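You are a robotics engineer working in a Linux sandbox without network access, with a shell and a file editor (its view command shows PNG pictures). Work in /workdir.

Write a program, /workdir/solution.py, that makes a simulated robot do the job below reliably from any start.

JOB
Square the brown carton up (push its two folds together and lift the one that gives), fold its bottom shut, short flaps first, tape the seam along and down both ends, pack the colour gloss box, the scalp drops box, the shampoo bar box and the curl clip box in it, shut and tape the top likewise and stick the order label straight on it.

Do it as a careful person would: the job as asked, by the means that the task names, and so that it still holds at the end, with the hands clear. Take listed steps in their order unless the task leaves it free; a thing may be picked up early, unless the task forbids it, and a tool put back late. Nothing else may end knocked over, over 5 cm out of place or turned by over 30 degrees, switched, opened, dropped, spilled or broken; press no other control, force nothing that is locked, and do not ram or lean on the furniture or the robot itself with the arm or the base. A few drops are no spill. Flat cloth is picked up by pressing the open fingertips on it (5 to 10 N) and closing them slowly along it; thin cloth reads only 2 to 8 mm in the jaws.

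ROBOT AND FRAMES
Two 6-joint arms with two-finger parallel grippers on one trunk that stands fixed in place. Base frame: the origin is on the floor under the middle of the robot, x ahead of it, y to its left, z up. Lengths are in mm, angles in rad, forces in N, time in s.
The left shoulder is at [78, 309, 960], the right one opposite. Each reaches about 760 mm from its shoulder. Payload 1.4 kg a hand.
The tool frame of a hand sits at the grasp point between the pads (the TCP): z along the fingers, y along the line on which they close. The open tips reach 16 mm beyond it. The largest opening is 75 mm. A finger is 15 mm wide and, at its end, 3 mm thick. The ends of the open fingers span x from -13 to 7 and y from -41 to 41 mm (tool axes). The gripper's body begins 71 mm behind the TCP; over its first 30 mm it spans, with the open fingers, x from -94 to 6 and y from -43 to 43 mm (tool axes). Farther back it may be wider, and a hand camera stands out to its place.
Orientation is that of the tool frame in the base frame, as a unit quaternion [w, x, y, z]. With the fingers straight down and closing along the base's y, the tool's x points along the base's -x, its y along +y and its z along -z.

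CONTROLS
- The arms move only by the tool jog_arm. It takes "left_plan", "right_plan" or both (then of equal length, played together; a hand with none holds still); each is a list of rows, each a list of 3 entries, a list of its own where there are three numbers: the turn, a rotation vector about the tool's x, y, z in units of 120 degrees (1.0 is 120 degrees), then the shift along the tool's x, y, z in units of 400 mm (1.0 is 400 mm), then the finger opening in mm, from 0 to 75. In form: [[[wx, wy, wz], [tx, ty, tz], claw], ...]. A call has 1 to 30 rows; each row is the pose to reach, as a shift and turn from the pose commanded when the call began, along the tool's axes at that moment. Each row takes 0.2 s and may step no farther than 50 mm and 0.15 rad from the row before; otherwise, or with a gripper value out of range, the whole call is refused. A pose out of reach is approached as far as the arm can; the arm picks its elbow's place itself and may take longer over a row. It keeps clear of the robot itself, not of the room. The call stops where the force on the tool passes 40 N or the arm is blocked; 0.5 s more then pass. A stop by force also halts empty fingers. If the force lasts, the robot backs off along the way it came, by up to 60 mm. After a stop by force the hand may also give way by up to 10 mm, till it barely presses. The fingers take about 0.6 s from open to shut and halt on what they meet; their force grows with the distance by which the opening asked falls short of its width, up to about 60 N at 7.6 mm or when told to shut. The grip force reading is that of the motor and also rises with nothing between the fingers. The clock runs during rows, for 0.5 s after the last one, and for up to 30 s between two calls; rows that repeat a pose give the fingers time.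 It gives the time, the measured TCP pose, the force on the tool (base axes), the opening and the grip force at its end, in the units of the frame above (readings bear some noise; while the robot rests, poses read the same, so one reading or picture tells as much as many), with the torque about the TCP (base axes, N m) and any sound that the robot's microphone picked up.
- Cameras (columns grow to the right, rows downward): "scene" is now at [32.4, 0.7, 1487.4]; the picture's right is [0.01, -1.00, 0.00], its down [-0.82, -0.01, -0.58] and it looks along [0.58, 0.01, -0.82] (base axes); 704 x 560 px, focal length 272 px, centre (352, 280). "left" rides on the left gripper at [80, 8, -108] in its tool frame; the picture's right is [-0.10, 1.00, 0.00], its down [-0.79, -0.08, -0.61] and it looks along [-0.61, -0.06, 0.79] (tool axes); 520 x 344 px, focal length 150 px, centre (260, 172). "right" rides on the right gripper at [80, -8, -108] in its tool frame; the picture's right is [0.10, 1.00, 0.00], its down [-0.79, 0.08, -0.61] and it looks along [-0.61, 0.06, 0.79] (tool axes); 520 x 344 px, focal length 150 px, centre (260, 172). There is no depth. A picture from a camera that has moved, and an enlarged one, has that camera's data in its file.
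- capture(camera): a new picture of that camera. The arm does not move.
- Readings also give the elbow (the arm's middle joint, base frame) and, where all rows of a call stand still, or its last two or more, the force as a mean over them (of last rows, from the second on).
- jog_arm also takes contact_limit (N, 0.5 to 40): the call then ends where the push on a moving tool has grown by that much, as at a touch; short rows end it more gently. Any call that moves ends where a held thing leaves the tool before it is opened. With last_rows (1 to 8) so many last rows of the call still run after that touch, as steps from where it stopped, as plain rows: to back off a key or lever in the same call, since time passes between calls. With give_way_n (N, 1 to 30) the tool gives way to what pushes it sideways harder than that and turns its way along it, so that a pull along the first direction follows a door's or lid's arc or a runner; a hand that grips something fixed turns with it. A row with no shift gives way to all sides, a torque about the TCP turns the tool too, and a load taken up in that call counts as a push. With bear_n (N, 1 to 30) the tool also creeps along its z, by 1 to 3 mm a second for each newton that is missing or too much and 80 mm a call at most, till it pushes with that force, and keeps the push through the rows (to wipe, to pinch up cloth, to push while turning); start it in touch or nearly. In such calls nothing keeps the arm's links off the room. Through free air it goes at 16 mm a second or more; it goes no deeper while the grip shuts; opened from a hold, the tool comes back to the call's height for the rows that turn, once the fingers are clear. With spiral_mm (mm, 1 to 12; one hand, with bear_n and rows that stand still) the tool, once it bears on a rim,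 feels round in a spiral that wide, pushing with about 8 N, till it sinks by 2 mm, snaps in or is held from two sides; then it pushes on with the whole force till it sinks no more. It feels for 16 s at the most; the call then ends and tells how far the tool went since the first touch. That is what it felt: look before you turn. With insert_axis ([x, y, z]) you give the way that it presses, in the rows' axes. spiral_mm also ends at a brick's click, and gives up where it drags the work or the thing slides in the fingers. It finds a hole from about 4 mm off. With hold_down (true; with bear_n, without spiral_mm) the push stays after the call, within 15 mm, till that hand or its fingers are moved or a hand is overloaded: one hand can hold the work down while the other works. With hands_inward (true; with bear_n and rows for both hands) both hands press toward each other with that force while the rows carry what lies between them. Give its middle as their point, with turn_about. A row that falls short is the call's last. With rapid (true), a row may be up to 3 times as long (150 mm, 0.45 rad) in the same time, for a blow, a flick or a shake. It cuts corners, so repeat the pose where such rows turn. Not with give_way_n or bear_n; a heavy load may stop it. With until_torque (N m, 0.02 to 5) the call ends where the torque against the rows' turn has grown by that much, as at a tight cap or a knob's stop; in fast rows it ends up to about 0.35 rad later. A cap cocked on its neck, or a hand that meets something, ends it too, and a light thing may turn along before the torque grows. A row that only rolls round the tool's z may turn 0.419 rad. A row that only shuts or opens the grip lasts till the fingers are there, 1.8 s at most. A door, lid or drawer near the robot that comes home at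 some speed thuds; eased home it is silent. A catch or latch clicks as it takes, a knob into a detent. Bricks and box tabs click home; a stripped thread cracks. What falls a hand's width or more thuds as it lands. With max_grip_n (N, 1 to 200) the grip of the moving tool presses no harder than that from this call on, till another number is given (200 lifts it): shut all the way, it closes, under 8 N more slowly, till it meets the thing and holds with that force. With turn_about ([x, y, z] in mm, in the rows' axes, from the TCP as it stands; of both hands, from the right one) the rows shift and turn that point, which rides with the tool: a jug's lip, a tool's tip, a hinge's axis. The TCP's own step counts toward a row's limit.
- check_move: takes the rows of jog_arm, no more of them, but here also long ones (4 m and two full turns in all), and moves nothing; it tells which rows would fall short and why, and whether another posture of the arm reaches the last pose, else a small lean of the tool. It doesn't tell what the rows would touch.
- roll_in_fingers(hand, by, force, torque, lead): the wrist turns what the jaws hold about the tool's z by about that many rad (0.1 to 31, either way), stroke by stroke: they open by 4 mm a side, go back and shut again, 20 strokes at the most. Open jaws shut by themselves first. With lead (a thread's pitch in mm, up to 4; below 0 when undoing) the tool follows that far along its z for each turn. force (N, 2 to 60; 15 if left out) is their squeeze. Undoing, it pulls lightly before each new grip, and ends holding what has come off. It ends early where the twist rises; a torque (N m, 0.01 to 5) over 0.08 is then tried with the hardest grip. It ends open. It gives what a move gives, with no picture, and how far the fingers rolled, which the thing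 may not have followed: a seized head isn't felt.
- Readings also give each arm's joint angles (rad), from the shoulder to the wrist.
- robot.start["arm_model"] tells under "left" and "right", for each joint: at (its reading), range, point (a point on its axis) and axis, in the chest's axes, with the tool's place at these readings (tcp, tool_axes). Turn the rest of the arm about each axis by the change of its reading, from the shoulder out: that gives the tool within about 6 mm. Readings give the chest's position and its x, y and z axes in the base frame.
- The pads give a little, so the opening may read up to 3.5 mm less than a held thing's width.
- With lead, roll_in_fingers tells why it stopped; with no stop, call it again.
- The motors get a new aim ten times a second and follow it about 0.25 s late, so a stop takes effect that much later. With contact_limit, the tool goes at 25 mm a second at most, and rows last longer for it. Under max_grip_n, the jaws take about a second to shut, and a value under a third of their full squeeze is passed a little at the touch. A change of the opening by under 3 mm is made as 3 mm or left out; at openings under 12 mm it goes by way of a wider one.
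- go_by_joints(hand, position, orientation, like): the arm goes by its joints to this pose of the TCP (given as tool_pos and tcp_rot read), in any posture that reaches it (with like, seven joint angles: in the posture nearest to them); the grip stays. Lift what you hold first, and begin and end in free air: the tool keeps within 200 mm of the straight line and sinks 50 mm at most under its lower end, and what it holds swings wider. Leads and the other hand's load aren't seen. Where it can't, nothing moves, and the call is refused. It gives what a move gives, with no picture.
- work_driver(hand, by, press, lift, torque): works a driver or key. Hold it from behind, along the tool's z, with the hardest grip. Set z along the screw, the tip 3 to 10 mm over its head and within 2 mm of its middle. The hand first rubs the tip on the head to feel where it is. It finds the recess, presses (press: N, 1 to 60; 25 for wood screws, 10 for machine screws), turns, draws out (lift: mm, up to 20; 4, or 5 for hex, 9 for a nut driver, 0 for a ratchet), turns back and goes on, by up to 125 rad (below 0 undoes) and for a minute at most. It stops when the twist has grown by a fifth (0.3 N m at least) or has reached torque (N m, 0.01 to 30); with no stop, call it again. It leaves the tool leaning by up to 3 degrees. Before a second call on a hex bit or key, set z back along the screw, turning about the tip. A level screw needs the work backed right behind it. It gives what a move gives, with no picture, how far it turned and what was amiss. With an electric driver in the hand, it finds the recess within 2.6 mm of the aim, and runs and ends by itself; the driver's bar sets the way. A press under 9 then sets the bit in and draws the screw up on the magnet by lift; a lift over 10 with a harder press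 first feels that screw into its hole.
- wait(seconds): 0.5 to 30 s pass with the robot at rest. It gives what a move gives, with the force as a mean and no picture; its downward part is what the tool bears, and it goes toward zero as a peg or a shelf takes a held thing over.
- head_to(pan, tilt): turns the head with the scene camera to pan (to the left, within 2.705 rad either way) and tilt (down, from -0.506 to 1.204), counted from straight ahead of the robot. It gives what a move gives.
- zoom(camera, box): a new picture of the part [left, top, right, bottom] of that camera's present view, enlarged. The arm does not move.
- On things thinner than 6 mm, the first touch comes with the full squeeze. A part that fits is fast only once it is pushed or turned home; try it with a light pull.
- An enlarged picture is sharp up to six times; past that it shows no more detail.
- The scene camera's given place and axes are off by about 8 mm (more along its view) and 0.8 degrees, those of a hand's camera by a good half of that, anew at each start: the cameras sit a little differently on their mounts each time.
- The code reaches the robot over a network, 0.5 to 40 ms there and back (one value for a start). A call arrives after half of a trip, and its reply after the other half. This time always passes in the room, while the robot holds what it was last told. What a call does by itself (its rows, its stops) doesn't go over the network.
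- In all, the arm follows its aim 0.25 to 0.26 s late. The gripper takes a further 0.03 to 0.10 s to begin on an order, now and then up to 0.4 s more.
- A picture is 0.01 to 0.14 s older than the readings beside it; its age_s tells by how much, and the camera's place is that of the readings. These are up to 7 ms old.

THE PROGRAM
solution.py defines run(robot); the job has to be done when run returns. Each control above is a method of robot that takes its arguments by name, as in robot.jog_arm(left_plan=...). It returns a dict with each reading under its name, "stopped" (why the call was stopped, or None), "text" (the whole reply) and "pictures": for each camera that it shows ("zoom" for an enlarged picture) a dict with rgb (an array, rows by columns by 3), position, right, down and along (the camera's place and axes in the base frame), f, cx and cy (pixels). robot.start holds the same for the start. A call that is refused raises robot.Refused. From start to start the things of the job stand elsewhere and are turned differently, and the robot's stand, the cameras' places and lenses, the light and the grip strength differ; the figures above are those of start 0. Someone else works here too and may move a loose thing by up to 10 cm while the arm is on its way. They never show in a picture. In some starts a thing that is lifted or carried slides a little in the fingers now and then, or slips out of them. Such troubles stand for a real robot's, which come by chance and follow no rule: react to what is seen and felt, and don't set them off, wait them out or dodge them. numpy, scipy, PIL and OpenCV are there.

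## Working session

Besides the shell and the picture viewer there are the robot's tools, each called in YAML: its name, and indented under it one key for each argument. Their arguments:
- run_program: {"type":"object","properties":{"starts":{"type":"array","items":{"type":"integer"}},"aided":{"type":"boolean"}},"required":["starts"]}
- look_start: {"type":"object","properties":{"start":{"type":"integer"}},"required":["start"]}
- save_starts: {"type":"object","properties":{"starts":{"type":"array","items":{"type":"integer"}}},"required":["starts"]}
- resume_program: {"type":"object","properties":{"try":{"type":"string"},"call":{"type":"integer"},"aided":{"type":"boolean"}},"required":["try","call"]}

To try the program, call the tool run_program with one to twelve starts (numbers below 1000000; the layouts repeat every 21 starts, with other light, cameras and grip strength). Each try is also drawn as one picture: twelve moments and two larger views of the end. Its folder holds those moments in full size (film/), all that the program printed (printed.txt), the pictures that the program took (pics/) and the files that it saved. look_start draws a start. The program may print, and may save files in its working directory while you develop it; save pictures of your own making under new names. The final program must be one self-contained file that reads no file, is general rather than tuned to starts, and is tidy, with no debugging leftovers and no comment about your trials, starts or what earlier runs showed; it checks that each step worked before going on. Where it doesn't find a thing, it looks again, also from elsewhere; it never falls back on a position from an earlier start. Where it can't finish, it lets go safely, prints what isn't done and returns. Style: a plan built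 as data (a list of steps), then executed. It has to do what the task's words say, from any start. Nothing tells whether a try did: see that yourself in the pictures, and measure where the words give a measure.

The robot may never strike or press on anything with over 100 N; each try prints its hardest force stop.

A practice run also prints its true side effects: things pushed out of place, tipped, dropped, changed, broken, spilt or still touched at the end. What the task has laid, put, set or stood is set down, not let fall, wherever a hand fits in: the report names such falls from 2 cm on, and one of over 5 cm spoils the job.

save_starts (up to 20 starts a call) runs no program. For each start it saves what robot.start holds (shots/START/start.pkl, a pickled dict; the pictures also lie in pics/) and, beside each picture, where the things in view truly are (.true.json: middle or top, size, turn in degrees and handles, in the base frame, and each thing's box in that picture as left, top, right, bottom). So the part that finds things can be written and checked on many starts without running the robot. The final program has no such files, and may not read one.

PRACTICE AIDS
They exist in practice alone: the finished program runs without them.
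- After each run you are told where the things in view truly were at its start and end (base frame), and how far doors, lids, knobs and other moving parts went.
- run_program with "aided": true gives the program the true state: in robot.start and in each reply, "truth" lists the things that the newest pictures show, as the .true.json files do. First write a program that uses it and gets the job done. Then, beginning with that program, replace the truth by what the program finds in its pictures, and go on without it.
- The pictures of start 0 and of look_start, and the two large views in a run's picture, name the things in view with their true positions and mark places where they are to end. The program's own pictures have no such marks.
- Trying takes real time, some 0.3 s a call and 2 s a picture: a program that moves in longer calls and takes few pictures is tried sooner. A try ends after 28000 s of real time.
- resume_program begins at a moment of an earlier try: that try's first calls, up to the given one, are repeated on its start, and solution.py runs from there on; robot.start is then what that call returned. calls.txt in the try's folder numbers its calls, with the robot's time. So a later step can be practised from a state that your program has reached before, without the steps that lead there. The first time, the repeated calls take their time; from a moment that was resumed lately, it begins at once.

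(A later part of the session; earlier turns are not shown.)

```bash
cd /workdir && cat src/70_carton.py src/72_flaps.py
```

```text
# ---------------------------------------------------------------- squaring and turning the carton

WORK_YAW = 105.0


class Squaring:
    """The hands' places for squaring a flat carton: the left one pins the ledge by which the lower layer's flap
    stands out, and so holds the left fold, while the right one pushes the right fold toward it and lifts it."""

    def __init__(self, flat):
        self.along = along = unit(level(flat.along))
        self.away = away = np.cross(along, EZ)
        left_fold, self.hinge = (level(crease) + TABLE * EZ for crease in flat.creases()[:2])
        self.ledge = left_fold - 115 * along - (HEIGHT / 2 + FLAP) * away
        self.pin = frame(0.75 * away - 0.4 * along - EZ, y=away)
        self.slant = frame(0.3 * away + 0.7 * along - 0.7 * EZ, x=-away)

    def pinning(self, depth, height, force=ZERO):
        return tip_at(self.ledge + depth * self.away + height * EZ, self.pin, force=force)

    def pushing(self, angle, radius, tilt=None, push=0.0, height=0.0):
        R = self.slant if tilt is None else frame(sin(tilt) * self.along - cos(tilt) * EZ, x=-self.away)
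        point = self.hinge + radius * (sin(angle) * EZ - cos(angle) * self.along) + height * EZ
        return tip_at(point, R, force=push * (self.along + EZ / 3))


def squaring_eases(job, flat):
    plan, around, loose = Squaring(flat), job.solids("carton"), job.solids("carton", "table")
    yield (plan.ledge[0] - job.top()[0, 0]) / 20
    yield from job.body.eases("right", [(way, around) for way in (plan.pushing(0, 166, 25), plan.pushing(21, 141, 45), plan.pushing(137, 110))])
    yield from job.body.eases("left", [(plan.pinning(-8, 4), around)])
    yield from (clearance(flat.sheared(angle).solids(), loose) / 10 for angle in (2, 135))


def lay_ready(job):
    """Slide the flat carton to where it can be squared and bent past square without touching anything."""
    for _ in range(4):
        start = measure(job)
        if least(squaring_eases(job, start)) > 0.55:
            return
        options = [(norm(shift[:2]) / 400 + abs(yaw - start.yaw) / 200, start.placed(*start.centre[:2] + shift, yaw))
                   for shift in grid((-60, 121, 10), (-90, 121, 10)) for yaw in range(75, 111, 5)]
        goal, ease = best_of(options, lambda flat: squaring_eases(job, flat))
        log('lay', place_of(start), '->', place_of(goal), round(ease, 2))
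        if ease < least(squaring_eases(job, start)) + 0.15:
            break
        course = [start.placed(*place_of(start) + f * (place_of(goal) - place_of(start))) for f in np.linspace(0, 1, 5)]
        drag(job, "carton", {hand: [there.shell.at(115 * side, 3, 0) for there in course] for hand, side in SIDE.items()}, 6)
        job.carton = goal
    feasible((None, least(squaring_eases(job, measure(job)))), "square the carton")


def pin_ledge(job, plan):
    body = job.body
    body.move(plan.pinning(-8, 10), exact=1)
    body.move(plan.pinning(-8, 0, -2 * EZ), hold=2, tag='table')
    table = body.left.tip[2] - TABLE
    for depth in (-8, 1, 5, 8):
        body.move(plan.pinning(depth, table + 6), exact=3)
    body.move(plan.pinning(8, table + 3, 2 * plan.away - 12 * EZ), hold=2, tag='press')


def lying_guesses(carton):
    return [carton.sheared(angle) for angle in (2, 20, 40, 60, 80, 95)]


def square_up(job):
    """Open the carton and bend it past square, so that its creases spring back to square."""
    body = job.body
    if measure(job, *lying_guesses(job.carton), shear=8).angle < 12:
        lay_ready(job)
    start = job.carton
    if start.angle > 80:
        return
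    plan = Squaring(start)
    arc = [(0, 142, 25, 2, -6), (6, 141, 25, 3), (13, 141, 32, 3), (21, 141, 45, 3),
           (30, 135, None, 3), (42, 125, None, 3), (60, 120, None, 1), (80, 120, None, 1), (100, 120, None, 1)]
    first = max((k for k, point in enumerate(arc) if point[0] < start.angle - 12), default=0)
    angle, _, tilt = arc[first][:3]
    job.travel(left=plan.pinning(-12, 35), right=plan.pushing(angle, 166 + 14 * (first > 0), tilt, height=35 * (first < 2)))
    pin_ledge(job, plan)
    if first == 0:
        body.move(right=plan.pushing(0, 166, 25, height=10), exact=1)
        body.move(right=plan.pushing(0, 166, 25, height=-6), hold=2)
    body.move(right=plan.pushing(*arc[first]), step=4, hold=2, tag='touch')
    if first < 3:
        body.move(right=[plan.pushing(*point) for point in arc[first + 1:4]], step=3, turn=2, hold=1, tag='lift')
        job.carton = start.sheared(22)
        if measure(job, start, shear=6, movable=()).angle < 10:
            raise Failed("the fold does not lift")
    body.move(right=[plan.pushing(*point) for point in arc[max(first, 4):]], step=8, turn=3)
    body.move(right=[plan.pushing(120, 112), plan.pushing(137, 110)], step=8, hold=2, tag='over')
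    job.carton = start.sheared(88)
    body.wait(7)
    body.move(right=[plan.pushing(angle, 110) for angle in (120, 100, 80, 60)], step=12)
    body.move([plan.pinning(8, 15), plan.pinning(-35, 30)], plan.pushing(60, 150), step=15)
    if measure(job, *lying_guesses(job.carton), shear=8).angle < 80:
        raise Failed("the carton does not stay square")


def on_flap(flap, hold, grip):
    """The jaws on a flap: so far along it, slanted so much in its plane, and with the camera to this side."""
    shift, slant, side = hold
    along, normal, out = flap.axes.T
    return Way(flap.at(shift, 0, 10), frame(sin(slant) * along - cos(slant) * out, y=side * normal), grip, ZERO, ZERO)


def raising(start, x, y, yaw):
    """The poses through which the lying carton turns up over its far edge, or the standing one slides, to stand at this place."""
    axis, twist, lying, course = unit(level(start.along)), wrap(yaw - start.yaw, 180), start.axes[2, 2] > -0.9, []
    for angle, share, lift in ((0, 0, 0), (15, 0.1, 10), (30, 0.4, 14), (55, 0.8, 14), (78, 1, 12), (90, 1, -3)):
        there = start.put(start.centre[:2] + share * (vec(x, y) - start.centre[:2]), rot(EZ, share * twist) @ rot(axis, lying * angle) @ start.axes)
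        course.append(replace(there, centre=there.centre + lift * EZ))
    return [start.folded(["back"], BOTTOM, -15) if lying else start] + course[1:]


def stand_up(job):
    """Take the carton by a flap, which leaves it square, and stand it on the flaps of its top at the work spot."""
    body, start, key = job.body, measure(job, shear=3), ("back", BOTTOM)
    if start.axes[2, 2] < -0.9 and norm(start.centre[:2] - job.work_spot) < 65 and abs(wrap(start.yaw - WORK_YAW, 180)) < 20:
        return
    around, loose = job.solids("carton"), job.solids("carton", "table")
    options = []
    for dx, dy, yaw in product((0, 20, 40), (0, -20, 20, -40, 40), (WORK_YAW, 95)):
        course = raising(start, *job.work_spot + (dx, dy), yaw)
        room = min(clearance(there.solids(), loose) for there in course[2:]) / 12
        among = [(there.flap(*key), around + [s for s in there.solids() if norm(s.centre - there.flap(*key).centre) > 1]) for there in course]
        options += [((dx + abs(dy)) / 200 + (WORK_YAW - yaw) / 100 + (abs(shift) + abs(slant)) / 500, (hand, (shift, slant, side), course, room, among))
                    for hand, shift, slant, side in product(SIDE, (0, -25, 25, -50, 50), range(-60, 61, 10), (1, -1))]

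    def checks(option):
        hand, hold, _, room, among = option
        yield room
        yield from body.eases(hand, [(on_flap(flap, hold, 50 if k in (0, 5) else 4), solids) for k, (flap, solids) in enumerate(among)])

    found = best_of(options, checks)
    hand, hold, course, _, _ = feasible(found, "stand the carton up")
    log('hold', hand, hold, place_of(course[-1]), round(found[1], 2))
    arm, grasp = body.arms[hand], on_flap(course[0].flap(*key), hold, 0.0)
    round_it = replace(on_flap(start.flap(*key), hold, 50), R=grasp.R)
    job.travel(**{hand: round_it.moved(-70 * grasp.R[:, 2])})
    body.move(**{hand: round_it}, step=15, exact=1)
    body.move(**{hand: grasp}, hold=9, max_grip_n=25, tag='clamped')
    if not 1 < arm.width < 8:
        raise Failed("the flap is not in the fingers")
    body.move(**{hand: [on_flap(there.flap(*key), hold, 0.0) for there in course[1:-1]]}, step=14, turn=5, tag='led')
    body.move(**{hand: on_flap(course[-1].flap(*key), hold, 0.0)}, step=8, turn=4, exact=1, tag='set')
    body.move(**{hand: Way(grip=50.0)}, hold=2, max_grip_n=200)
    body.move(**{hand: arm.goal.moved(-55 * arm.goal.R[:, 2])}, step=20)
    job.carton = course[-1].put(course[-1].centre)
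    if measure(job, start, shear=3).axes[2, 2] > -0.9:
        raise Failed("the carton has fallen back")


def pinch_spots(carton, axis, point):
    """Spots on the two walls across this axis of the carton, in line with this point, for the hand on either side:
    each one's place and the way into its wall, in the carton's axes."""
    side, spots = np.sign(carton.axes[1, axis]), {}
    for hand in SIDE:
        wall = max(map(carton.wall, WALLS), key=lambda wall: -side * SIDE[hand] * wall.axes[:, 1] @ carton.axes[:, axis])
        inward = wall.axes[:, 1]
        spots[hand] = (point - ((point - wall.centre) @ inward + BOARD / 2) * inward - carton.centre) @ carton.axes, inward @ carton.axes
    return spots


@dataclass
class Lead:
    """The carton's way through some poses, led by a fingertip on each of two spots that push so hard and weigh on it so much."""
    course: list
    spots: dict
    force: float
    weighs: tuple = (0.0,)

    def touch(self, hand, R, k, push):
        there, (place, way) = self.course[k], self.spots[hand]
        tip = touching(there.shell.at(*place), there.axes @ way, R, push)
        return replace(tip, force=tip.force - self.weighs[min(k, len(self.weighs) - 1)] * EZ) if push > 0 else tip

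    def plan(self, job):
        """The tool axes for each hand, and the ease."""
        last, around = len(self.course) - 1, job.solids("carton")
        room = min(clearance(there.solids(), job.solids("carton", "table")) for there in self.course[last // 2:]) / 10
        if room < 0:
            return None, room
        marks = [(0, -25), (last, -25)] + [(k, 0) for k in {0, last // 3, 2 * last // 3, last}]
        among = [around + self.course[k].solids() for k, _ in marks]
        options = {h: [R for R in downward(72) if min(R[:, 2] @ there.axes @ way for there in self.course) > 0.25] for h, (_, way) in self.spots.items()}
        R, ease = job.aim(lambda h, axes: [(self.touch(h, axes, *mark), solids) for mark, solids in zip(marks, among)], options)
        return R, min(ease, room)

    def run(self, job):
        body, last, R = job.body, len(self.course) - 1, feasible(self.plan(job), "lead the carton")

        def both(stations, push):
            return {h: [self.touch(h, R[h], k, push) for k in stations] for h in SIDE}

        job.travel(**{h: self.touch(h, R[h], 0, -25) for h in SIDE})
        body.move(**both([0], -7), exact=2, tag='near')
        body.move(**both([0], self.force), step=4, hold=1)
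        for k in range(1, last + 1, 3):
            body.move(**both(range(k, min(k + 3, last + 1)), self.force), step=10, hold=1)
        body.move(**both([last], 0), step=4)
        body.move(**both([last], -25), step=8)
        job.carton = self.course[-1]


def shoving(start, xy, twist, axis):
    course = [start.placed(*start.centre[:2] + f * (xy - start.centre[:2]), start.yaw + f * twist)
              for f in np.linspace(0, 1, 4 + int(abs(twist) / 12))]
    return Lead(course, pinch_spots(start, axis, start.centre + 22 * EZ), 4 + len(start.goods) / 4)


def bring(job, xy, yaw, slack=20):
    """Slide and turn the carton to this place, a stroke at a time, each by a pair of walls that face the hands."""
    for _ in range(8):
        start = job.carton
        turn = (yaw - start.yaw + 100) % 360 - 100
        if abs(turn) < slack / 3 and norm(xy - start.centre[:2]) < slack:
            return
        options = []
        for axis in (0, 1):
            line = azimuth(start.axes[:, axis]) % 180
            if abs(start.axes[2, axis]) < 0.1 and 25 < line < 155:
                twists = {float(np.clip(turn, min(limit - line, 0), max(180 - limit - line, 0))) for limit in (32, 42, 52, 62)}
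                options += [(abs(turn - twist) / 100 + abs(line + twist / 2 - 90) / 1000, shoving(start, xy, twist, axis)) for twist in twists
                            if abs(twist) > 10 or twist == turn]
        feasible(best_of(options, lambda lead: [lead.plan(job)[1]], 0.6), "turn the carton").run(job)
        measure(job, shear=1)
    raise Failed("the carton does not get to its place")


def seam_way(carton):
    """Along the carton, toward the robot's left."""
    return unit(level(carton.along)) * np.sign(carton.along[1])


def nearest_yaw(carton, yaw):
    return carton.yaw + wrap(yaw - carton.yaw, 180)


def tipping(start):
    """The carton tips away from the robot onto its next face, held by its end walls near their upper far corner."""
    axis = seam_way(start)
    away = np.cross(axis, EZ)

    def extent(carton):
        spread = np.vstack([solid.corners() for solid in carton.solids()])
        return (spread @ away).max(), spread[spread[:, 2] < TABLE + 1.5] @ away

    far, course = extent(start)[0], []
    for angle in (0, 6, 14, 24, 34, 45, 57, 70, 82, 90):
        there = start.put(start.centre[:2], rot(axis, angle) @ start.axes)
        out, feet = extent(there)
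        shift = min(far - (feet.max() if angle < 90 else feet.min()), far + 100 - out)
        course.append(replace(there, centre=there.centre + shift * away))
    corner = max(start.wall("left").corners(), key=lambda point: point @ (away + EZ))
    return Lead(course, pinch_spots(start, 0, corner - 16 * (away + EZ)), 5, (0, 1.5, 1.5, 1.5, 1, 0.5))


def turn_upright(job):
    """Tip the carton over twice, each time from a place with room behind it."""
    for _ in range(4):
        start = measure(job)
        if start.axes[2, 2] > 0.9:
            return
        near = job.top()[0, 0] + 62
        places = [start.placed(x, job.work_spot[1] + dy, nearest_yaw(start, yaw)) for x, dy, yaw in product((max(near, 370), near), (0, -40, 40, -80), (90, 100))]
        options = [(0.1 + 0.01 * k, there) for k, there in enumerate(places)] + [(0, start)]
        there = feasible(best_of(options, lambda there: [tipping(there).plan(job)[1]], 0.6), "tip the carton over")
        bring(job, there.centre[:2], there.yaw, 15)
        before = job.carton
        tipping(before).run(job)
        measure(job, before)
    raise Failed("the carton does not tip over")


# ---------------------------------------------------------------- folding flaps

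def pressing(carton, key, angle, R, push, radius=63, aside=0):
    """The fingertips on a flap's outer face at this angle; a push under 0 is a gap of so many mm."""
    point = carton.on_flap(*key, angle, radius, 3 + max(-push, 0))
    normal = unit(point - carton.on_flap(*key, angle, radius, 100))
    return tip_at(point + aside * carton.wall(key[0]).axes[:, 0], R, force=max(push, 0) * np.clip(angle / 25, 0, 1) * normal)


def flap_angles(job, names, end, *guesses):
    """Measure these flaps, which may stand at any of these angles."""
    carton = job.carton
    shapes = [replace(carton, flaps={**carton.flaps, **{(name, end): angle for name, angle in zip(names, angles)}})
              for angles in product(guesses, repeat=len(names)) if guesses]
    carton = measure(job, *shapes, flaps=[(name, end) for name in WALLS], shear=2)
    return [carton.flaps[name, end] for name in names]


def plan_pair(job, end, angles):
    """Which hand takes which of these flaps and with what tool axes; and the ease."""
    carton, plans = job.carton, []
    for names in (list(angles), list(angles)[::-1]):
        names = dict(zip(SIDE, names))
        if carton.wall(names["left"]).centre[1] > carton.wall(names["right"]).centre[1] - 90:
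            stages = [{h: max(carton.flaps[name, end], min(stage, angles[name])) for h, name in names.items()} for stage in (0, 45, 90, 180)]
            among = [job.solids("carton") + replace(carton, flaps={**carton.flaps, **{(names[h], end): a for h, a in stage.items()}}).solids()
                     for stage in stages]
            R, ease = job.aim(lambda h, axes: [(pressing(carton, (names[h], end), stage[h], axes, 0 if k else -22), among[k]) for k, stage in enumerate(stages)],
                              dict.fromkeys(SIDE, downward(60)))
            plans.append(((names, R), ease))
    return max(plans, key=lambda plan: plan[1])


def fold_pair(job, end, angles, force, seconds):
    """Fold two facing flaps to these angles at once, one with each hand, so that their pushes balance; and hold them so long."""
    body, carton = job.body, job.carton
    names, R = feasible(plan_pair(job, end, angles), "fold the flaps")

    def at(hand, stage, push, share=1.0):
        key = names[hand], end
        angle = max(carton.flaps[key], min(stage, share * angles[names[hand]]))
        return pressing(carton, key, angle, R[hand], push * min(1, (stage + 1) / (angle + 1)) if push > 0 else push)

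    def both(stages, push):
        return {h: [at(h, stage, push) for stage in stages] for h in SIDE}

    job.travel(exact=1, **{h: at(h, 0, -22) for h in SIDE})
    body.move(**both([0], -9), exact=2, tag='near')
    for stages in ((0, 10, 20, 30), (45, 60), np.linspace(60, max(angles.values()), 6)[1:]):
        body.move(**both(stages, force), step=6, hold=1, tag='fold')
    body.wait(seconds)
    body.move(**{h: [at(h, 180, 0, share) for share in np.linspace(1, 0.45, 6)] for h in SIDE}, step=10)
    body.move(**{h: at(h, 180, -14, 0.4) for h in SIDE}, step=10)
    for name, angle in angles.items():
        job.carton = job.carton.folded([name], end, 0.6 * angle)


def fold_short(job, end):
    """A flap springs back by two fifths, so the short ones are bent well past shut: else the long ones would catch on their corners."""
    if end == BOTTOM:
        stand_up(job)
    for angle in (132, 138, 144):
        fold_pair(job, end, dict.fromkeys(SHORT, angle), 4.5, 6)
        if min(flap_angles(job, SHORT, end, 60, 85)) > 83:
            return
    raise Failed("the short flaps do not stay down")


def fold_long(job, end):
    measure(job, shear=2)
    fold_pair(job, end, dict.fromkeys(LONG, 90), 6, 6)
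    if min(flap_angles(job, LONG, end, 15, 50)) < 38:
        raise Failed("the long flaps do not fold")


def on_seam(carton, along, above=0.0, aside=0.0):
    """A point on the upper end of the standing carton, so far from its middle toward the robot's left and away from it."""
    d = seam_way(carton)
    return carton.centre + along * d + aside * np.cross(d, EZ) + ((HEIGHT + BOARD) / 2 + above) * EZ


def hold_shut(job, end, force=14):
    """Press the long flaps down with the left hand's fingers astride the seam, and keep them so."""
    body, carton = job.body, job.carton
    shut = carton.folded(WALLS, end, 90)
    among = job.solids("carton") + shut.solids()
    R = feasible(job.aim(lambda _, axes: [(tip_at(on_seam(carton, 65, above), axes, 44), among) for above in (0, 60)],
                         {"left": astride(np.cross(seam_way(carton), EZ))}), "hold the flaps")["left"]
    job.travel(exact=1, left=tip_at(on_seam(carton, 65, 62), R, 50))
    body.move(left=[tip_at(on_seam(carton, 65, above), R, grip, -share * force * EZ) for above, grip, share in ((38, 50, 0), (15, 44, 0.7), (1, 40, 1))],
              step=6, hold=2, tag='shut')
    job.carton = shut
    if body.left.tip[2] - on_seam(carton, 65)[2] > 12:
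        raise Failed("the long flaps do not shut")
    measure(job, shear=1, movable=())
```

```bash
cd /workdir && cat src/74_tape.py src/76_pack.py dev/harness.py dev/x21.py dev/mk.sh dev/lg.sh dev/last.sh dev/data.py dev/fake.py dev/all.sh
```

```text
# ---------------------------------------------------------------- taping

HALF = LENGTH / 2 + BOARD
WORKING_HOLD = on_handle(20, -1)
# The roller's way up the right end and over its edge: along the seam, above it, the handle's pitch, and the push along and down.
UP_THE_END = [(-HALF - 12, -8, 125, 6, -1), (-HALF - 9, 8, 110, 4, 0), (-HALF + 4, 12, 100, 2, 4)]


def gun_eases(job, gun):
    yield from hold_eases(job, GUN, gun, "right", WORKING_HOLD, 1)


def turn_gun_handy(job):
    """Lay the gun so that the right hand can take it the way that it works with it."""
    home, others = job.things[GUN], job.solids(GUN, "table", "carton")
    work = np.array([(*job.work_spot, TABLE + 30, 0)])
    goals = []
    for dx, dy, yaw in grid((-210, 31, 30), (-120, 91, 30), (20, 71, 10)):
        gun = KINDS[GUN].at(home.centre[0] + dx, home.centre[1] + dy, yaw)
        parts = [gun.bears(part) for part in KINDS[GUN].bulk]
        if job.on_table(parts) > 0 and gaps(work, parts).min() > 215 and clearance(parts, others) > 25 and (ease := least(gun_eases(job, gun))) > 0.3:
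            goals.append((norm((dx, dy)) / 600 + abs(yaw - home.yaw) / 300 + 1 - ease, gun))
    carry(job, GUN, *feasible(best_carry(job, GUN, home, goals, ["right"]), "turn the tape gun"))


def take_gun(job):
    gun = find(job, GUN)
    job.gun_home = job.gun_home or gun
    if least(gun_eases(job, gun)) < 0.3:
        turn_gun_handy(job)
        find(job, GUN)
    take(job, GUN, "right", WORKING_HOLD)


def return_gun(job):
    for _ in range(3):
        gun = find(job, GUN)
        if norm(gun.centre - job.gun_home.centre) < 15 and abs(wrap(gun.yaw - job.gun_home.yaw)) < 8:
            return
        carry(job, GUN, *feasible(best_carry(job, GUN, gun, [(0, job.gun_home)], ["right"]), "put the tape gun back"))
    raise Failed("the tape gun does not get back to its place")


def rolling(job, along, above, pitch, ahead=0.0, down=0.0):
    """The gun with its roller so far along the seam and above it, its handle so steeply ahead, and pushing so hard ahead and down."""
    d = seam_way(job.carton)
    u, w = -cos(pitch) * d - sin(pitch) * EZ, cos(pitch) * EZ - sin(pitch) * d
    axes, roller, force = np.column_stack([u, w, np.cross(u, w)]), on_seam(job.carton, along, above), ahead * d - down * EZ
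    way = job.held.at(Solid(roller - axes @ ROLLER, axes, ZERO), force)
    return replace(way, torque=np.cross(roller - way.p, force) / 1000)


def roll_on(job, points, **pace):
    job.body.move(right=[rolling(job, *point) for point in points], hold=1, **pace, tag='roll')
    check_held(job)
    if job.body.right.miss()[0] > 22:
        raise Failed("the tape gun is caught")


def tape(job, end):
    """Tape one end wall from below, over its edge and on along the seam, while the left hand holds the carton and its flaps."""
    body, carton = job.body, measure(job, flaps=[(name, end) for name in LONG], shear=1)
    wall = max((name for name in SHORT if (name, end) not in job.taped), key=lambda name: carton.wall(name).axes[:, 1] @ heading(WORK_YAW))
    bring(job, job.work_spot, WORK_YAW + 180 * (wall == "left"), 30)
    take_gun(job)
    hold_shut(job, end)
    job.travel(right=rolling(job, -HALF - 45, -58, 125))
    reseat(job)
    body.move(right=rolling(job, -HALF - 22, -58, 125), step=10, exact=2, tag='near')
    roll_on(job, [(-HALF - 12, -58, 125, 6)] * 2, step=4)
    for point in UP_THE_END:
        roll_on(job, [point], step=3, turn=3)
    roll_on(job, [(-60, 12, 85, 1.5, 6), (-32, 12, 80, 1.5, 6)], step=6, turn=3)
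    body.move(left=[body.left.goal.moved(ZERO, ZERO), body.left.goal.moved(45 * EZ, ZERO)], step=15)
    job.park("left")
    roll_on(job, [(40, 12, 70, 1.5, 6)], step=8)
    body.move(right=[rolling(job, 40, 12, 70), rolling(job, 40, 55, 70)], step=8)
    put(job, job.held.origin)
    if min(flap_angles(job, LONG, end, 55)) < 82:
        raise Failed("the tape does not hold the flaps")
    job.carton = job.carton.folded(WALLS, end, 90)
    view(job, "right", on_seam(job.carton, -HALF, -30), seam_way(job.carton) - 0.4 * EZ, 230, 220)
    job.taped.add((wall, end))


# ---------------------------------------------------------------- packing

# Two stacks at the right end leave room to bend the left flap well past shut.
# Each box's place along the seam and aside, the height of what it lies on, and how it is tipped to keep the fingers off the wall.
SLOTS = dict(zip(BOXES, ((-42, 26, 0, 5), (-50, -26, 0, 5), (-60, 27, 36, 8), (-60, -30, 36, 8))))


def slot(carton, name, tipped=False):
    along, aside, under, tip = SLOTS[name]
    x, y, _ = on_seam(carton, along, 0, aside)
    box = standing(x, y, TABLE + 2 * BOARD + 0.75 + under, azimuth(seam_way(carton)) - 90, BOXES[name])
    return replace(box, axes=box.axes @ rot(EY, -np.sign(aside) * tip), centre=box.centre + sin(tip) * 18 * EZ) if tipped else box


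def plan_packing(job, name):
    return best_carry(job, name, job.things[name], either_way(slot(job.carton, name, True)))


def pack(job, name):
    measure(job, flaps=[(wall, TOP) for wall in WALLS])
    bring(job, job.packing_spot, nearest_yaw(job.carton, WORK_YAW))
    find(job, name)
    how, ease = plan_packing(job, name)
    if ease < 0.25:
        set_aside(job, name)
        find(job, name)
        how = feasible(plan_packing(job, name), f"pack the {name}")
    carry(job, name, *how)
    box = seen_from(job, how[0], name, slot(job.carton, name))
    del job.things[name]
    job.carton.goods[name] = job.carton.shell.local(box or slot(job.carton, name))



# ================================================================ development harness
import pickle, base64, time, traceback, json
np.set_printoptions(precision=1, suppress=True, linewidth=200)


def log(*a):
    with open('out.txt', 'a') as f: print(*a, file=f)


class Proxy:
    def __init__(self, robot, n=0):
        self.r, self.n, self.start, self.Refused = robot, n, robot.start, robot.Refused
        self.truth = robot.start.get('truth'); self.read = {k: list(map(float, np.atleast_1d(v))) for k, v in robot.start.items() if k.startswith(('left_', 'right_'))}
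    def __getattr__(self, name):
        f = getattr(self.r, name)
        def call(**k):
            self.n += 1
            out = f(**k)
            if 'left_tool_pos' in out: self.read = {k: list(map(float, np.atleast_1d(v))) for k, v in out.items() if k.startswith(('left_', 'right_'))}
            if name in ('capture', 'zoom'):
                self.truth = out.get('truth')
                with open('truth.jsonl', 'a') as g: g.write(json.dumps(dict(n=self.n, call=name, args=k, read=self.read, truth=self.truth)) + '\n')
            if out.get('stopped'): log('  STOP', self.n, out['stopped'])
            return out
        return call
    def __reduce__(self): return (dict, ())


_move = Body.move
def move(self, left=None, right=None, tag='', **k):
    for h, ws in (('left', left), ('right', right)):
        if ws is not None:
            last = self.arms[h].goal; m = 9
            for w in ws if isinstance(ws, list) else [ws]:
                last = w.after(last); m = min(m, self.arms[h].margin(last))
            if m < 0.04: log('  !! reach', tag, h, round(m, 2))
    ok = _move(self, left, right, **k)
    if tag:
        for h, ws in (('left', left), ('right', right)):
            a = self.arms[h]
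            if ws is not None: log(f"  {tag} #{self.robot.n} t={self.last['t']} {h[0]} tip={a.tip} e={a.p - a.goal.p} re={np.degrees(rotvec(a.R @ a.goal.R.T))} w={a.width}")
    for h, ws in (('left', left), ('right', right)):
        a = self.arms[h]
        if ws is not None and not a.goal.force.any() and a.miss()[0] > (4.5 if k.get('exact') else 22):
            log(f"  ?? {tag} #{self.robot.n} {h[0]} e={a.p - a.goal.p} p={a.p} q={a.q.round(2).tolist()} dq={np.degrees(a.solve(a.goal) - a.q)} cmd={np.degrees(a.command - a.reading)} apart={apart(*[b.spheres(b.q, b.goal.grip) for b in self.arms.values()]):.0f} trunk={gaps(a.spheres(a.q, a.goal.grip), TRUNK).min():.0f}")
    return ok
Body.move = move


_nodes = Router.nodes
def nodes(self):
    out = _nodes(self)
    if out is None: log('  no route', self.arm.hand, [(int(g.argmin()), round(float(g.min()))) for _, g in self.ends], len(self.retreats(self.start)), len(self.retreats(self.end)), self.start.round(2).tolist(), self.end.round(2).tolist())
    return out
Router.nodes = nodes


def project(pic, X):
    d = np.asarray(X, float) - pic["position"]
    z = d @ pic["along"]
    return np.stack([pic["cx"] + pic["f"] * (d @ pic["right"]) / z, pic["cy"] + pic["f"] * (d @ pic["down"]) / z], -1)


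def peek(job, X, size, cam='scene'):
    """zoom picture round X"""
    robot = job.body.robot
    if cam != 'scene' or getattr(job, '_scene', None) is None:
        base = robot.capture(camera=cam)['pictures'][cam]
        base = dict(base, shape=base['rgb'].shape, rgb=None)
        if cam == 'scene': job._scene = base
    else: base = job._scene
    u, v = project(base, X); H, W = base['shape'][:2]
    w = min(W, size * base['f'] / ((np.array(X) - base['position']) @ base['along'])); h = w * H / W
    u = np.clip(u, w / 2, W - w / 2); v = np.clip(v, h / 2, H - h / 2)
    return robot.zoom(camera=cam, box=[int(u - w / 2), int(v - h / 2), int(u + w / 2), int(v + h / 2)])['pictures']['zoom']


def true_carton(truth, prior):
    T = {t['name'].replace('brown carton', '').strip(): t for t in truth if t['name'].startswith('brown carton')}
    c = replace(prior, flaps=dict(prior.flaps))
    for w in ('right', 'left', 'back'):
        if w + ' wall' in T: c.angle = T[w + ' wall']['now'] if w != 'back' else 180 - T['back wall']['now']
    for (w, e) in c.flaps:
        k = f"{w} {'top' if e > 0 else 'bottom'} flap"
        if k in T: c.flaps[w, e] = T[k]['now']
    def at(x): return replace(c, centre=c.centre + x[:3], axes=Rotation.from_rotvec(x[3:] / 100).as_matrix() @ c.axes)
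    def res(x):
        m = at(x); r = [x * 0.01]
        for w in WALLS:
            k = '' if w == 'front' else w + ' wall'
            if k in T: r.append(m.wall(w).centre - T[k]['centre'])
            for e in (-1, 1):
                k = f"{w} {'top' if e > 0 else 'bottom'} flap"
                if k in T: r.append(m.hinge(w, e)[0] - T[k]['pivot'])
        return np.concatenate(r)
    s = optimize.least_squares(res, np.zeros(6))
    return at(s.x), float(np.abs(s.fun).max()), T


def brief(c):
    return f"{c.centre} psi={c.yaw:.1f} ang={c.angle:.1f} " + ' '.join(f"{w[0]}{'bt'[e > 0]}={a:.0f}" for (w, e), a in c.flaps.items() if abs(a) > 2)


def see(job, tag='', size=620, snap=True):
    if snap: peek(job, job.carton.centre, size)
    if not job.body.robot.truth: return
    c, err, T = true_carton(job.body.robot.truth, job.carton)
    up = c.axes[:, np.argmax(np.abs(c.axes[2]))]; up = up * np.sign(up[2])
    log(f"  TRUE {tag} #{job.body.robot.n} {brief(c)} up={(up[:2]*57.3)} n={len(T)}")


_fit_carton = fit_carton
SCORES = []
def fit_carton(job, *a, **k):
    c, score = _fit_carton(job, *a, **k); SCORES.append(round(score, 2))
    return c, score


_measure = measure
def measure(job, *a, **k):
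    was = job.carton; SCORES.clear()
    try: c = _measure(job, *a, **k)
    except Failed: log('  unseen', SCORES); see(job, snap=False); raise
    log(f"  seen #{job.body.robot.n} {brief(c)} s={SCORES} moved={c.centre[:2] - was.centre[:2]} {wrap(c.yaw - was.yaw):.1f}")
    see(job, snap=False)
    return c


def seat_truth(job, seat):
    t = truth_of(job, job.held.name)
    if t: log('      true', t, 'est', job.body.arms[job.held.hand].tool.bears(seat).centre, 'was', job.body.arms[job.held.hand].tool.bears(job.held.seat).centre)


def truth_of(job, name):
    t = [t for t in job.body.robot.truth or [] if t['name'] == {GUN: 'red tape gun'}.get(name, name)]
    return t and (t[0]['centre'], t[0]['yaw'], t[0]['tilt'])


def recorded(name):
    f = globals()[name]
    def g(job, *a, **k):
        if isinstance(job.body.robot.r, object) and hasattr(job.body.robot.r, 'zoom'):
            last = job.body.last; job.body.last = {k: v for k, v in last.items() if k not in ('pictures', 'truth', 'arm_model', 'text')}
            with open('cases.txt', 'a') as out: out.write(base64.b64encode(pickle.dumps((name, job.body.robot.n, freeze((job, a, k))))).decode() + '\n')
            job.body.last = last
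        return f(job, *a, **k)
    globals()[name] = g


for _name in ('measure', 'find', 'seen_from', 'reseat'): recorded(_name)


def run(robot):
    g = globals()
    first = 0
    log('cwd', __import__('os').getcwd(), sorted(robot.start)[:30])
    if g.get('STATE'):
        first, n, job = pickle.loads(base64.b64decode(STATE))
        job = thaw(job); job.body.robot = Proxy(robot, n)
    else:
        job = Job(Proxy(robot))
    names = [s[0] for s in STEPS]
    if isinstance(first, str): first = names.index(first) + 1
    for name, step, *args in STEPS[first:]:
        t0 = time.process_time()
        try:
            attempt(job, step, args) if g.get('RETRY') else step(job, *args)
        except Exception:
            log(traceback.format_exc()[-700:]); print('failed in', name); return
        log(f"== {name} done #{job.body.robot.n} t={job.body.last['t']} cpu={time.process_time() - t0:.1f}")
        job.body.last = {k: v for k, v in job.body.last.items() if k not in ('pictures', 'truth', 'arm_model')}
        with open(f'state_{name}.txt', 'w') as f:
            f.write(f"{job.body.robot.n} " + base64.b64encode(pickle.dumps((name, job.body.robot.n, freeze(job)))).decode())


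def freeze(o):
    if isinstance(o, Proxy): return None
    if isinstance(o, Eyes): return ('__obj__', 'Eyes', freeze(dict(mounts=o.mounts, whole={k: replace(p, rgb=p.rgb.shape, hidden=None) for k, p in o.whole.items()})))
    if isinstance(o, np.ndarray): return ('__array__', o.tolist(), o.shape, str(o.dtype))
    if isinstance(o, dict): return {k: freeze(v) for k, v in o.items()}
    if isinstance(o, list): return [freeze(v) for v in o]
    if isinstance(o, tuple): return tuple(freeze(v) for v in o)
    if isinstance(o, np.generic): return o.item()
    if isinstance(o, type({}.keys())): return list(o)
    if type(o).__name__ in globals() and hasattr(o, '__dict__'): return ('__obj__', type(o).__name__, freeze(vars(o)))
    return o


def thaw(o):
    if isinstance(o, tuple) and o and isinstance(o[0], str) and o[0] == '__array__': return np.array(o[1], o[3]).reshape(o[2])
    if isinstance(o, tuple) and o and isinstance(o[0], str) and o[0] == '__obj__':
        x = object.__new__(globals()[o[1]]); x.__dict__.update(thaw(o[2]))
        if isinstance(x, Picture): x.rgb = np.zeros(x.rgb, np.uint8)
        if isinstance(x, Job) and hasattr(x, 'eyes'): x.eyes.body = x.body
        if isinstance(x, Body): x.left, x.right = x.arms['left'], x.arms['right']
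        return x
    if isinstance(o, dict): return {k: thaw(v) for k, v in o.items()}
    if isinstance(o, list): return [thaw(v) for v in o]
    if isinstance(o, tuple): return tuple(thaw(v) for v in o)
    return o



STEPS=[('survey',survey),('room',make_room),('square',square_up),('stand',stand_up),('short',fold_short,BOTTOM),('long',fold_long,BOTTOM),
 ('tape1',tape,BOTTOM),('tape2',tape,BOTTOM),('upright',turn_upright)]+[(n.split()[0],pack,n) for n in BOXES]+[('gunback',return_gun)]
#!/bin/bash
# mk.sh experiment.py [run step] : solution.py = src/* + harness + experiment (+ the state after that step of that run)
cd /workdir
cat src/[1-8]*.py dev/harness.py $1 > solution.py
if [ -n "$2" ]; then d=$(ls -d runs/$2*); read n s < $d/state_$3.txt; echo "STATE='$s'" >> solution.py; echo "resume $(basename $d) call $n: $(grep "^$n " $d/calls.txt)"; fi
python3 -m py_compile solution.py; date
#!/bin/bash
# lg.sh run [n lines] [grep -v pattern]
cut -c1-${W:-170} /workdir/runs/$1*/out.txt | sed 's/  */ /g; s/np.float64//g' | grep -v "~~~\|File \|^cwd\|\^^^\|${3:-zzzz}" | tail -${2:-40}
#!/bin/bash
# usage: last.sh ncols scale [first count] ; montage of zooms of last run
d=$(ls -d /workdir/runs/*/ | tail -1); [ -n "$RUN" ] && d=/workdir/runs/$RUN/
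python3 - "$d" "$@" <<'PY'
import sys,glob,os
from PIL import Image, ImageDraw
d=sys.argv[1]; n=int(sys.argv[2]); s=float(sys.argv[3])
fs=sorted(glob.glob(d+'pics/*zoom.png'))
if len(sys.argv)>4:
    a=int(sys.argv[4]); fs=fs[a:]
    if len(sys.argv)>5: fs=fs[:int(sys.argv[5])]
w=int(704*s); h=max(int(w*Image.open(f).height/Image.open(f).width) for f in fs)
W=Image.new('RGB',(w*n,h*((len(fs)+n-1)//n)))
for j,f in enumerate(fs):
    im=Image.open(f).convert("RGB"); im=im.rotate(180) if im.width==520 and os.environ.get("FLIP") else im; im=im.resize((w,int(im.height*w/im.width)),Image.LANCZOS); ImageDraw.Draw(im).text((3,3),f.split('/')[-1][:-9],fill=(0,255,255))
    W.paste(im,(w*(j%n),h*(j//n)))
W.save('/workdir/v/a.png'); print(d,len(fs))
PY
exec(open('/workdir/dev/imp.py').read())
from s import *
import json,glob,time,pickle,os,sys
from PIL import Image
def rundir(run): return f"/workdir/runs/{run}" if os.path.isdir(f"/workdir/runs/{run}") else glob.glob(f"/workdir/runs/{run}*")[0]
def load(run):
    d=rundir(run)
    rows=[json.loads(l) for l in open(d+'/truth.jsonl')]
    fs=sorted(glob.glob(d+'/pics/*.png'),key=lambda f:int(os.path.basename(f).split('_')[0])); fs=[f for f in fs if not os.path.basename(f).startswith('000')]
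    out=[]; k=0
    for r in rows:
        want='zoom' if r['call']=='zoom' else r['args']['camera']
        while not fs[k].endswith(want+'.png'): k+=1
        f=fs[k]; k+=1
        j=json.load(open(f[:-4]+'.json')); j['rgb']=np.array(Image.open(f).convert('RGB'))
        out.append(dict(name=os.path.basename(f)[:-4],cam=r['args']['camera'],shot=j,read=r['read'],truth=r['truth'],n=r['n'],call=r['call']))
    return out
class Still:
    def __init__(s,start): s.start=start
def start_of(run):
    d=rundir(run); P={}
    for c in ('scene','left','right'):
        j=json.load(open(f'{d}/pics/000_{c}.json')); j['rgb']=np.array(Image.open(f'{d}/pics/000_{c}.png').convert('RGB')); P[c]=j
    return P
def restore(run,step='cal'):
    import base64
    n,s=open(rundir(run)+f'/state_{step}.txt').read().split()
    return thaw(pickle.loads(base64.b64decode(s))[2])
def placed(job,d):
    job.body.take(scalars(d['read'])); p=job.eyes.placed(Picture.given(d['cam'],d['shot'])); return replace(p,hidden=p.covered(job.body.spheres()))
def draw(im,pic,solids,col=(255,0,0),k=1):
    for s in solids:
        c=s.corners()
        if pic.depth(c).min()<20: continue
        u=(pic.pixels(c)+.5)*k-.5
        for bit in (1,2,4):
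            for i in range(8):
                if not i&bit: cv2.line(im,tuple((u[i]*16).astype(int).tolist()),tuple((u[i|bit]*16).astype(int).tolist()),col,1,cv2.LINE_AA,4)
    return im
def sheet(ims,cols,name='a',w=None):
    w=w or 1500//cols; ims=[cv2.resize(i,(w,int(w*i.shape[0]/i.shape[1])),interpolation=cv2.INTER_AREA) for i in ims]; h=max(i.shape[0] for i in ims)
    W=np.zeros((h*((len(ims)+cols-1)//cols),w*cols,3),np.uint8)
    for k,i in enumerate(ims): W[k//cols*h:k//cols*h+i.shape[0],k%cols*w:(k%cols+1)*w]=i
    Image.fromarray(W).save(f'/workdir/v/{name}.png')
def scalars(r): return {k:(v[0] if len(v)==1 else v) for k,v in r.items()}
RUNS=['060_start0','061_start1','060_start2']+[f'061_start{k}' for k in range(3,14)]+['060_start20']

def traced(pic,solids,k=2,box=None,col=(0,255,255)):
    im=cv2.resize(pic.rgb,None,fx=k,fy=k,interpolation=cv2.INTER_CUBIC); t=Tracing(pic,solids,[],None,3)
    for a,r in zip(t.at,t.run): cv2.line(im,tuple((((a-r/4+.5)*k-.5)*16).astype(int).tolist()),tuple((((a+r/4+.5)*k-.5)*16).astype(int).tolist()),col,1,cv2.LINE_AA,4)
    if box and len(t.at):
        c=(t.at.min(0)+t.at.max(0))/2*k; h=np.ptp(t.at,axis=0).max()*k*.6+6
        im=cv2.getRectSubPix(im,(int(2*h),int(2*h)),tuple(c.tolist()))
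    return im
"""Dry run of solution.py on a perfect robot from the surveyed layouts: fake.py K [last step]"""
import sys, pickle, os, json, types, numpy as np
k = sys.argv[1]; os.makedirs(f'/tmp/fake/{k}', exist_ok=True); os.chdir(f'/tmp/fake/{k}')
if os.path.exists('out.txt'): os.remove('out.txt')
M = types.ModuleType('solution'); sys.modules['solution'] = M; G = M.__dict__
exec(compile(open('/workdir/solution.py').read(), 'solution.py', 'exec'), G)
class Fake:
    class Refused(Exception): pass
    start = {}; t = 0
    def reply(s):
        out = dict(t=round(s.t, 1), stopped=None, text='')
        for h, a in s.job.body.arms.items():
            q = a.solve(a.goal); q = np.clip(q - a.zero - M.droop(h, q) + M.SAG * a.effort(a.goal, q), M.LOW, M.HIGH)
            out.update({h + '_joint angles': np.insert(q, 2, 0), h + '_width': s.width(h, a), h + '_force': [0, 0, 0]})
        return out
    def width(s, h, a):
        if a.goal.grip: a.had = None; return a.goal.grip
        if getattr(a, 'had', None): return a.had
        if a.width > 15:
            for n, t in s.job.things.items():
                if n in M.BOXES and np.linalg.norm(t.centre - a.goal.p) < 55: a.had = t.size[0]; return a.had
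                if n == M.GUN and np.linalg.norm(t.centre - a.goal.p) < 90: a.had = 21.8; return 21.8
            if np.linalg.norm(s.job.carton.flap('back', -1).centre - a.goal.p) < 60: a.had = 3; return 3
        return 0.0
    def jog_arm(s, **k): s.t += 0.5 + 0.2 * len(k.get('left_plan') or k.get('right_plan')); return s.reply()
    def wait(s, seconds): s.t += seconds; return s.reply()
    def go_by_joints(s, **k): s.t += 0.7; return s.reply()
f = Fake()
_thaw = M.thaw
def thaw(o):
    x = _thaw(o)
    if isinstance(x, M.Job):
        f.job = x
        for a, v in dict(work_spot=None,packing_spot=None, lane=None, gun_home=None, taped=set()).items(): vars(x).setdefault(a, v)
        vars(x.carton).setdefault('goods', {})
    return x
M.thaw = thaw
M.Eyes.look = lambda *a, **k: None
def measure(job, *guesses, movable=tuple(M.SIDE), **k):
    c = job.carton
    for key, a in c.flaps.items():
        if key[0] in M.SHORT and 78 < a < 84: c.flaps[key] = 85
    M.clear_picture(job, c.solids(), 500, movable); return c
def find(job, name):
    M.clear_picture(job, M.kind_for(name, job.things[name]).parts(M.place_of(job.things[name])), 300); return job.things[name]
M.measure, M.find = measure, find
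M.seen_from = lambda job, hand, name, thing: thing
M.reseat = M.peek = M.see = lambda *a, **k: None
M.Arm.learn = lambda *a: None
for name in ('wall_taped', 'label_pose'):
    if 'FAKE_' + name in G: G[name] = G['FAKE_' + name]
if len(sys.argv) > 3: M.STATE = open(f'state_{sys.argv[3]}.txt').read().split()[1]
else: M.STATE = open(f'/workdir/v/lay/{k}.txt').read().split()[1]
if len(sys.argv) > 2 and sys.argv[2] != '-': M.STEPS = M.STEPS[:[s[0] for s in M.STEPS].index(sys.argv[2]) + 1]
M.RETRY = False
M.run(f)
#!/bin/bash
# all.sh last from K... : dry runs, two at a time
export OMP_NUM_THREADS=1; last=$1; from=$2; shift 2; [ $from = - ] && from=
printf '%s\n' "$@" | xargs -P2 -I{} sh -c "echo {} \$(python3 /workdir/dev/fake.py {} $last $from 2>&1 | tail -1) \$(grep -c '^carry' /tmp/fake/{}/out.txt) carries \$(grep -c '!!\|no route' /tmp/fake/{}/out.txt) warn \$(grep '^==' /tmp/fake/{}/out.txt | tail -1) \$(grep 'Failed:\|Error' /tmp/fake/{}/out.txt | tail -1)"
```

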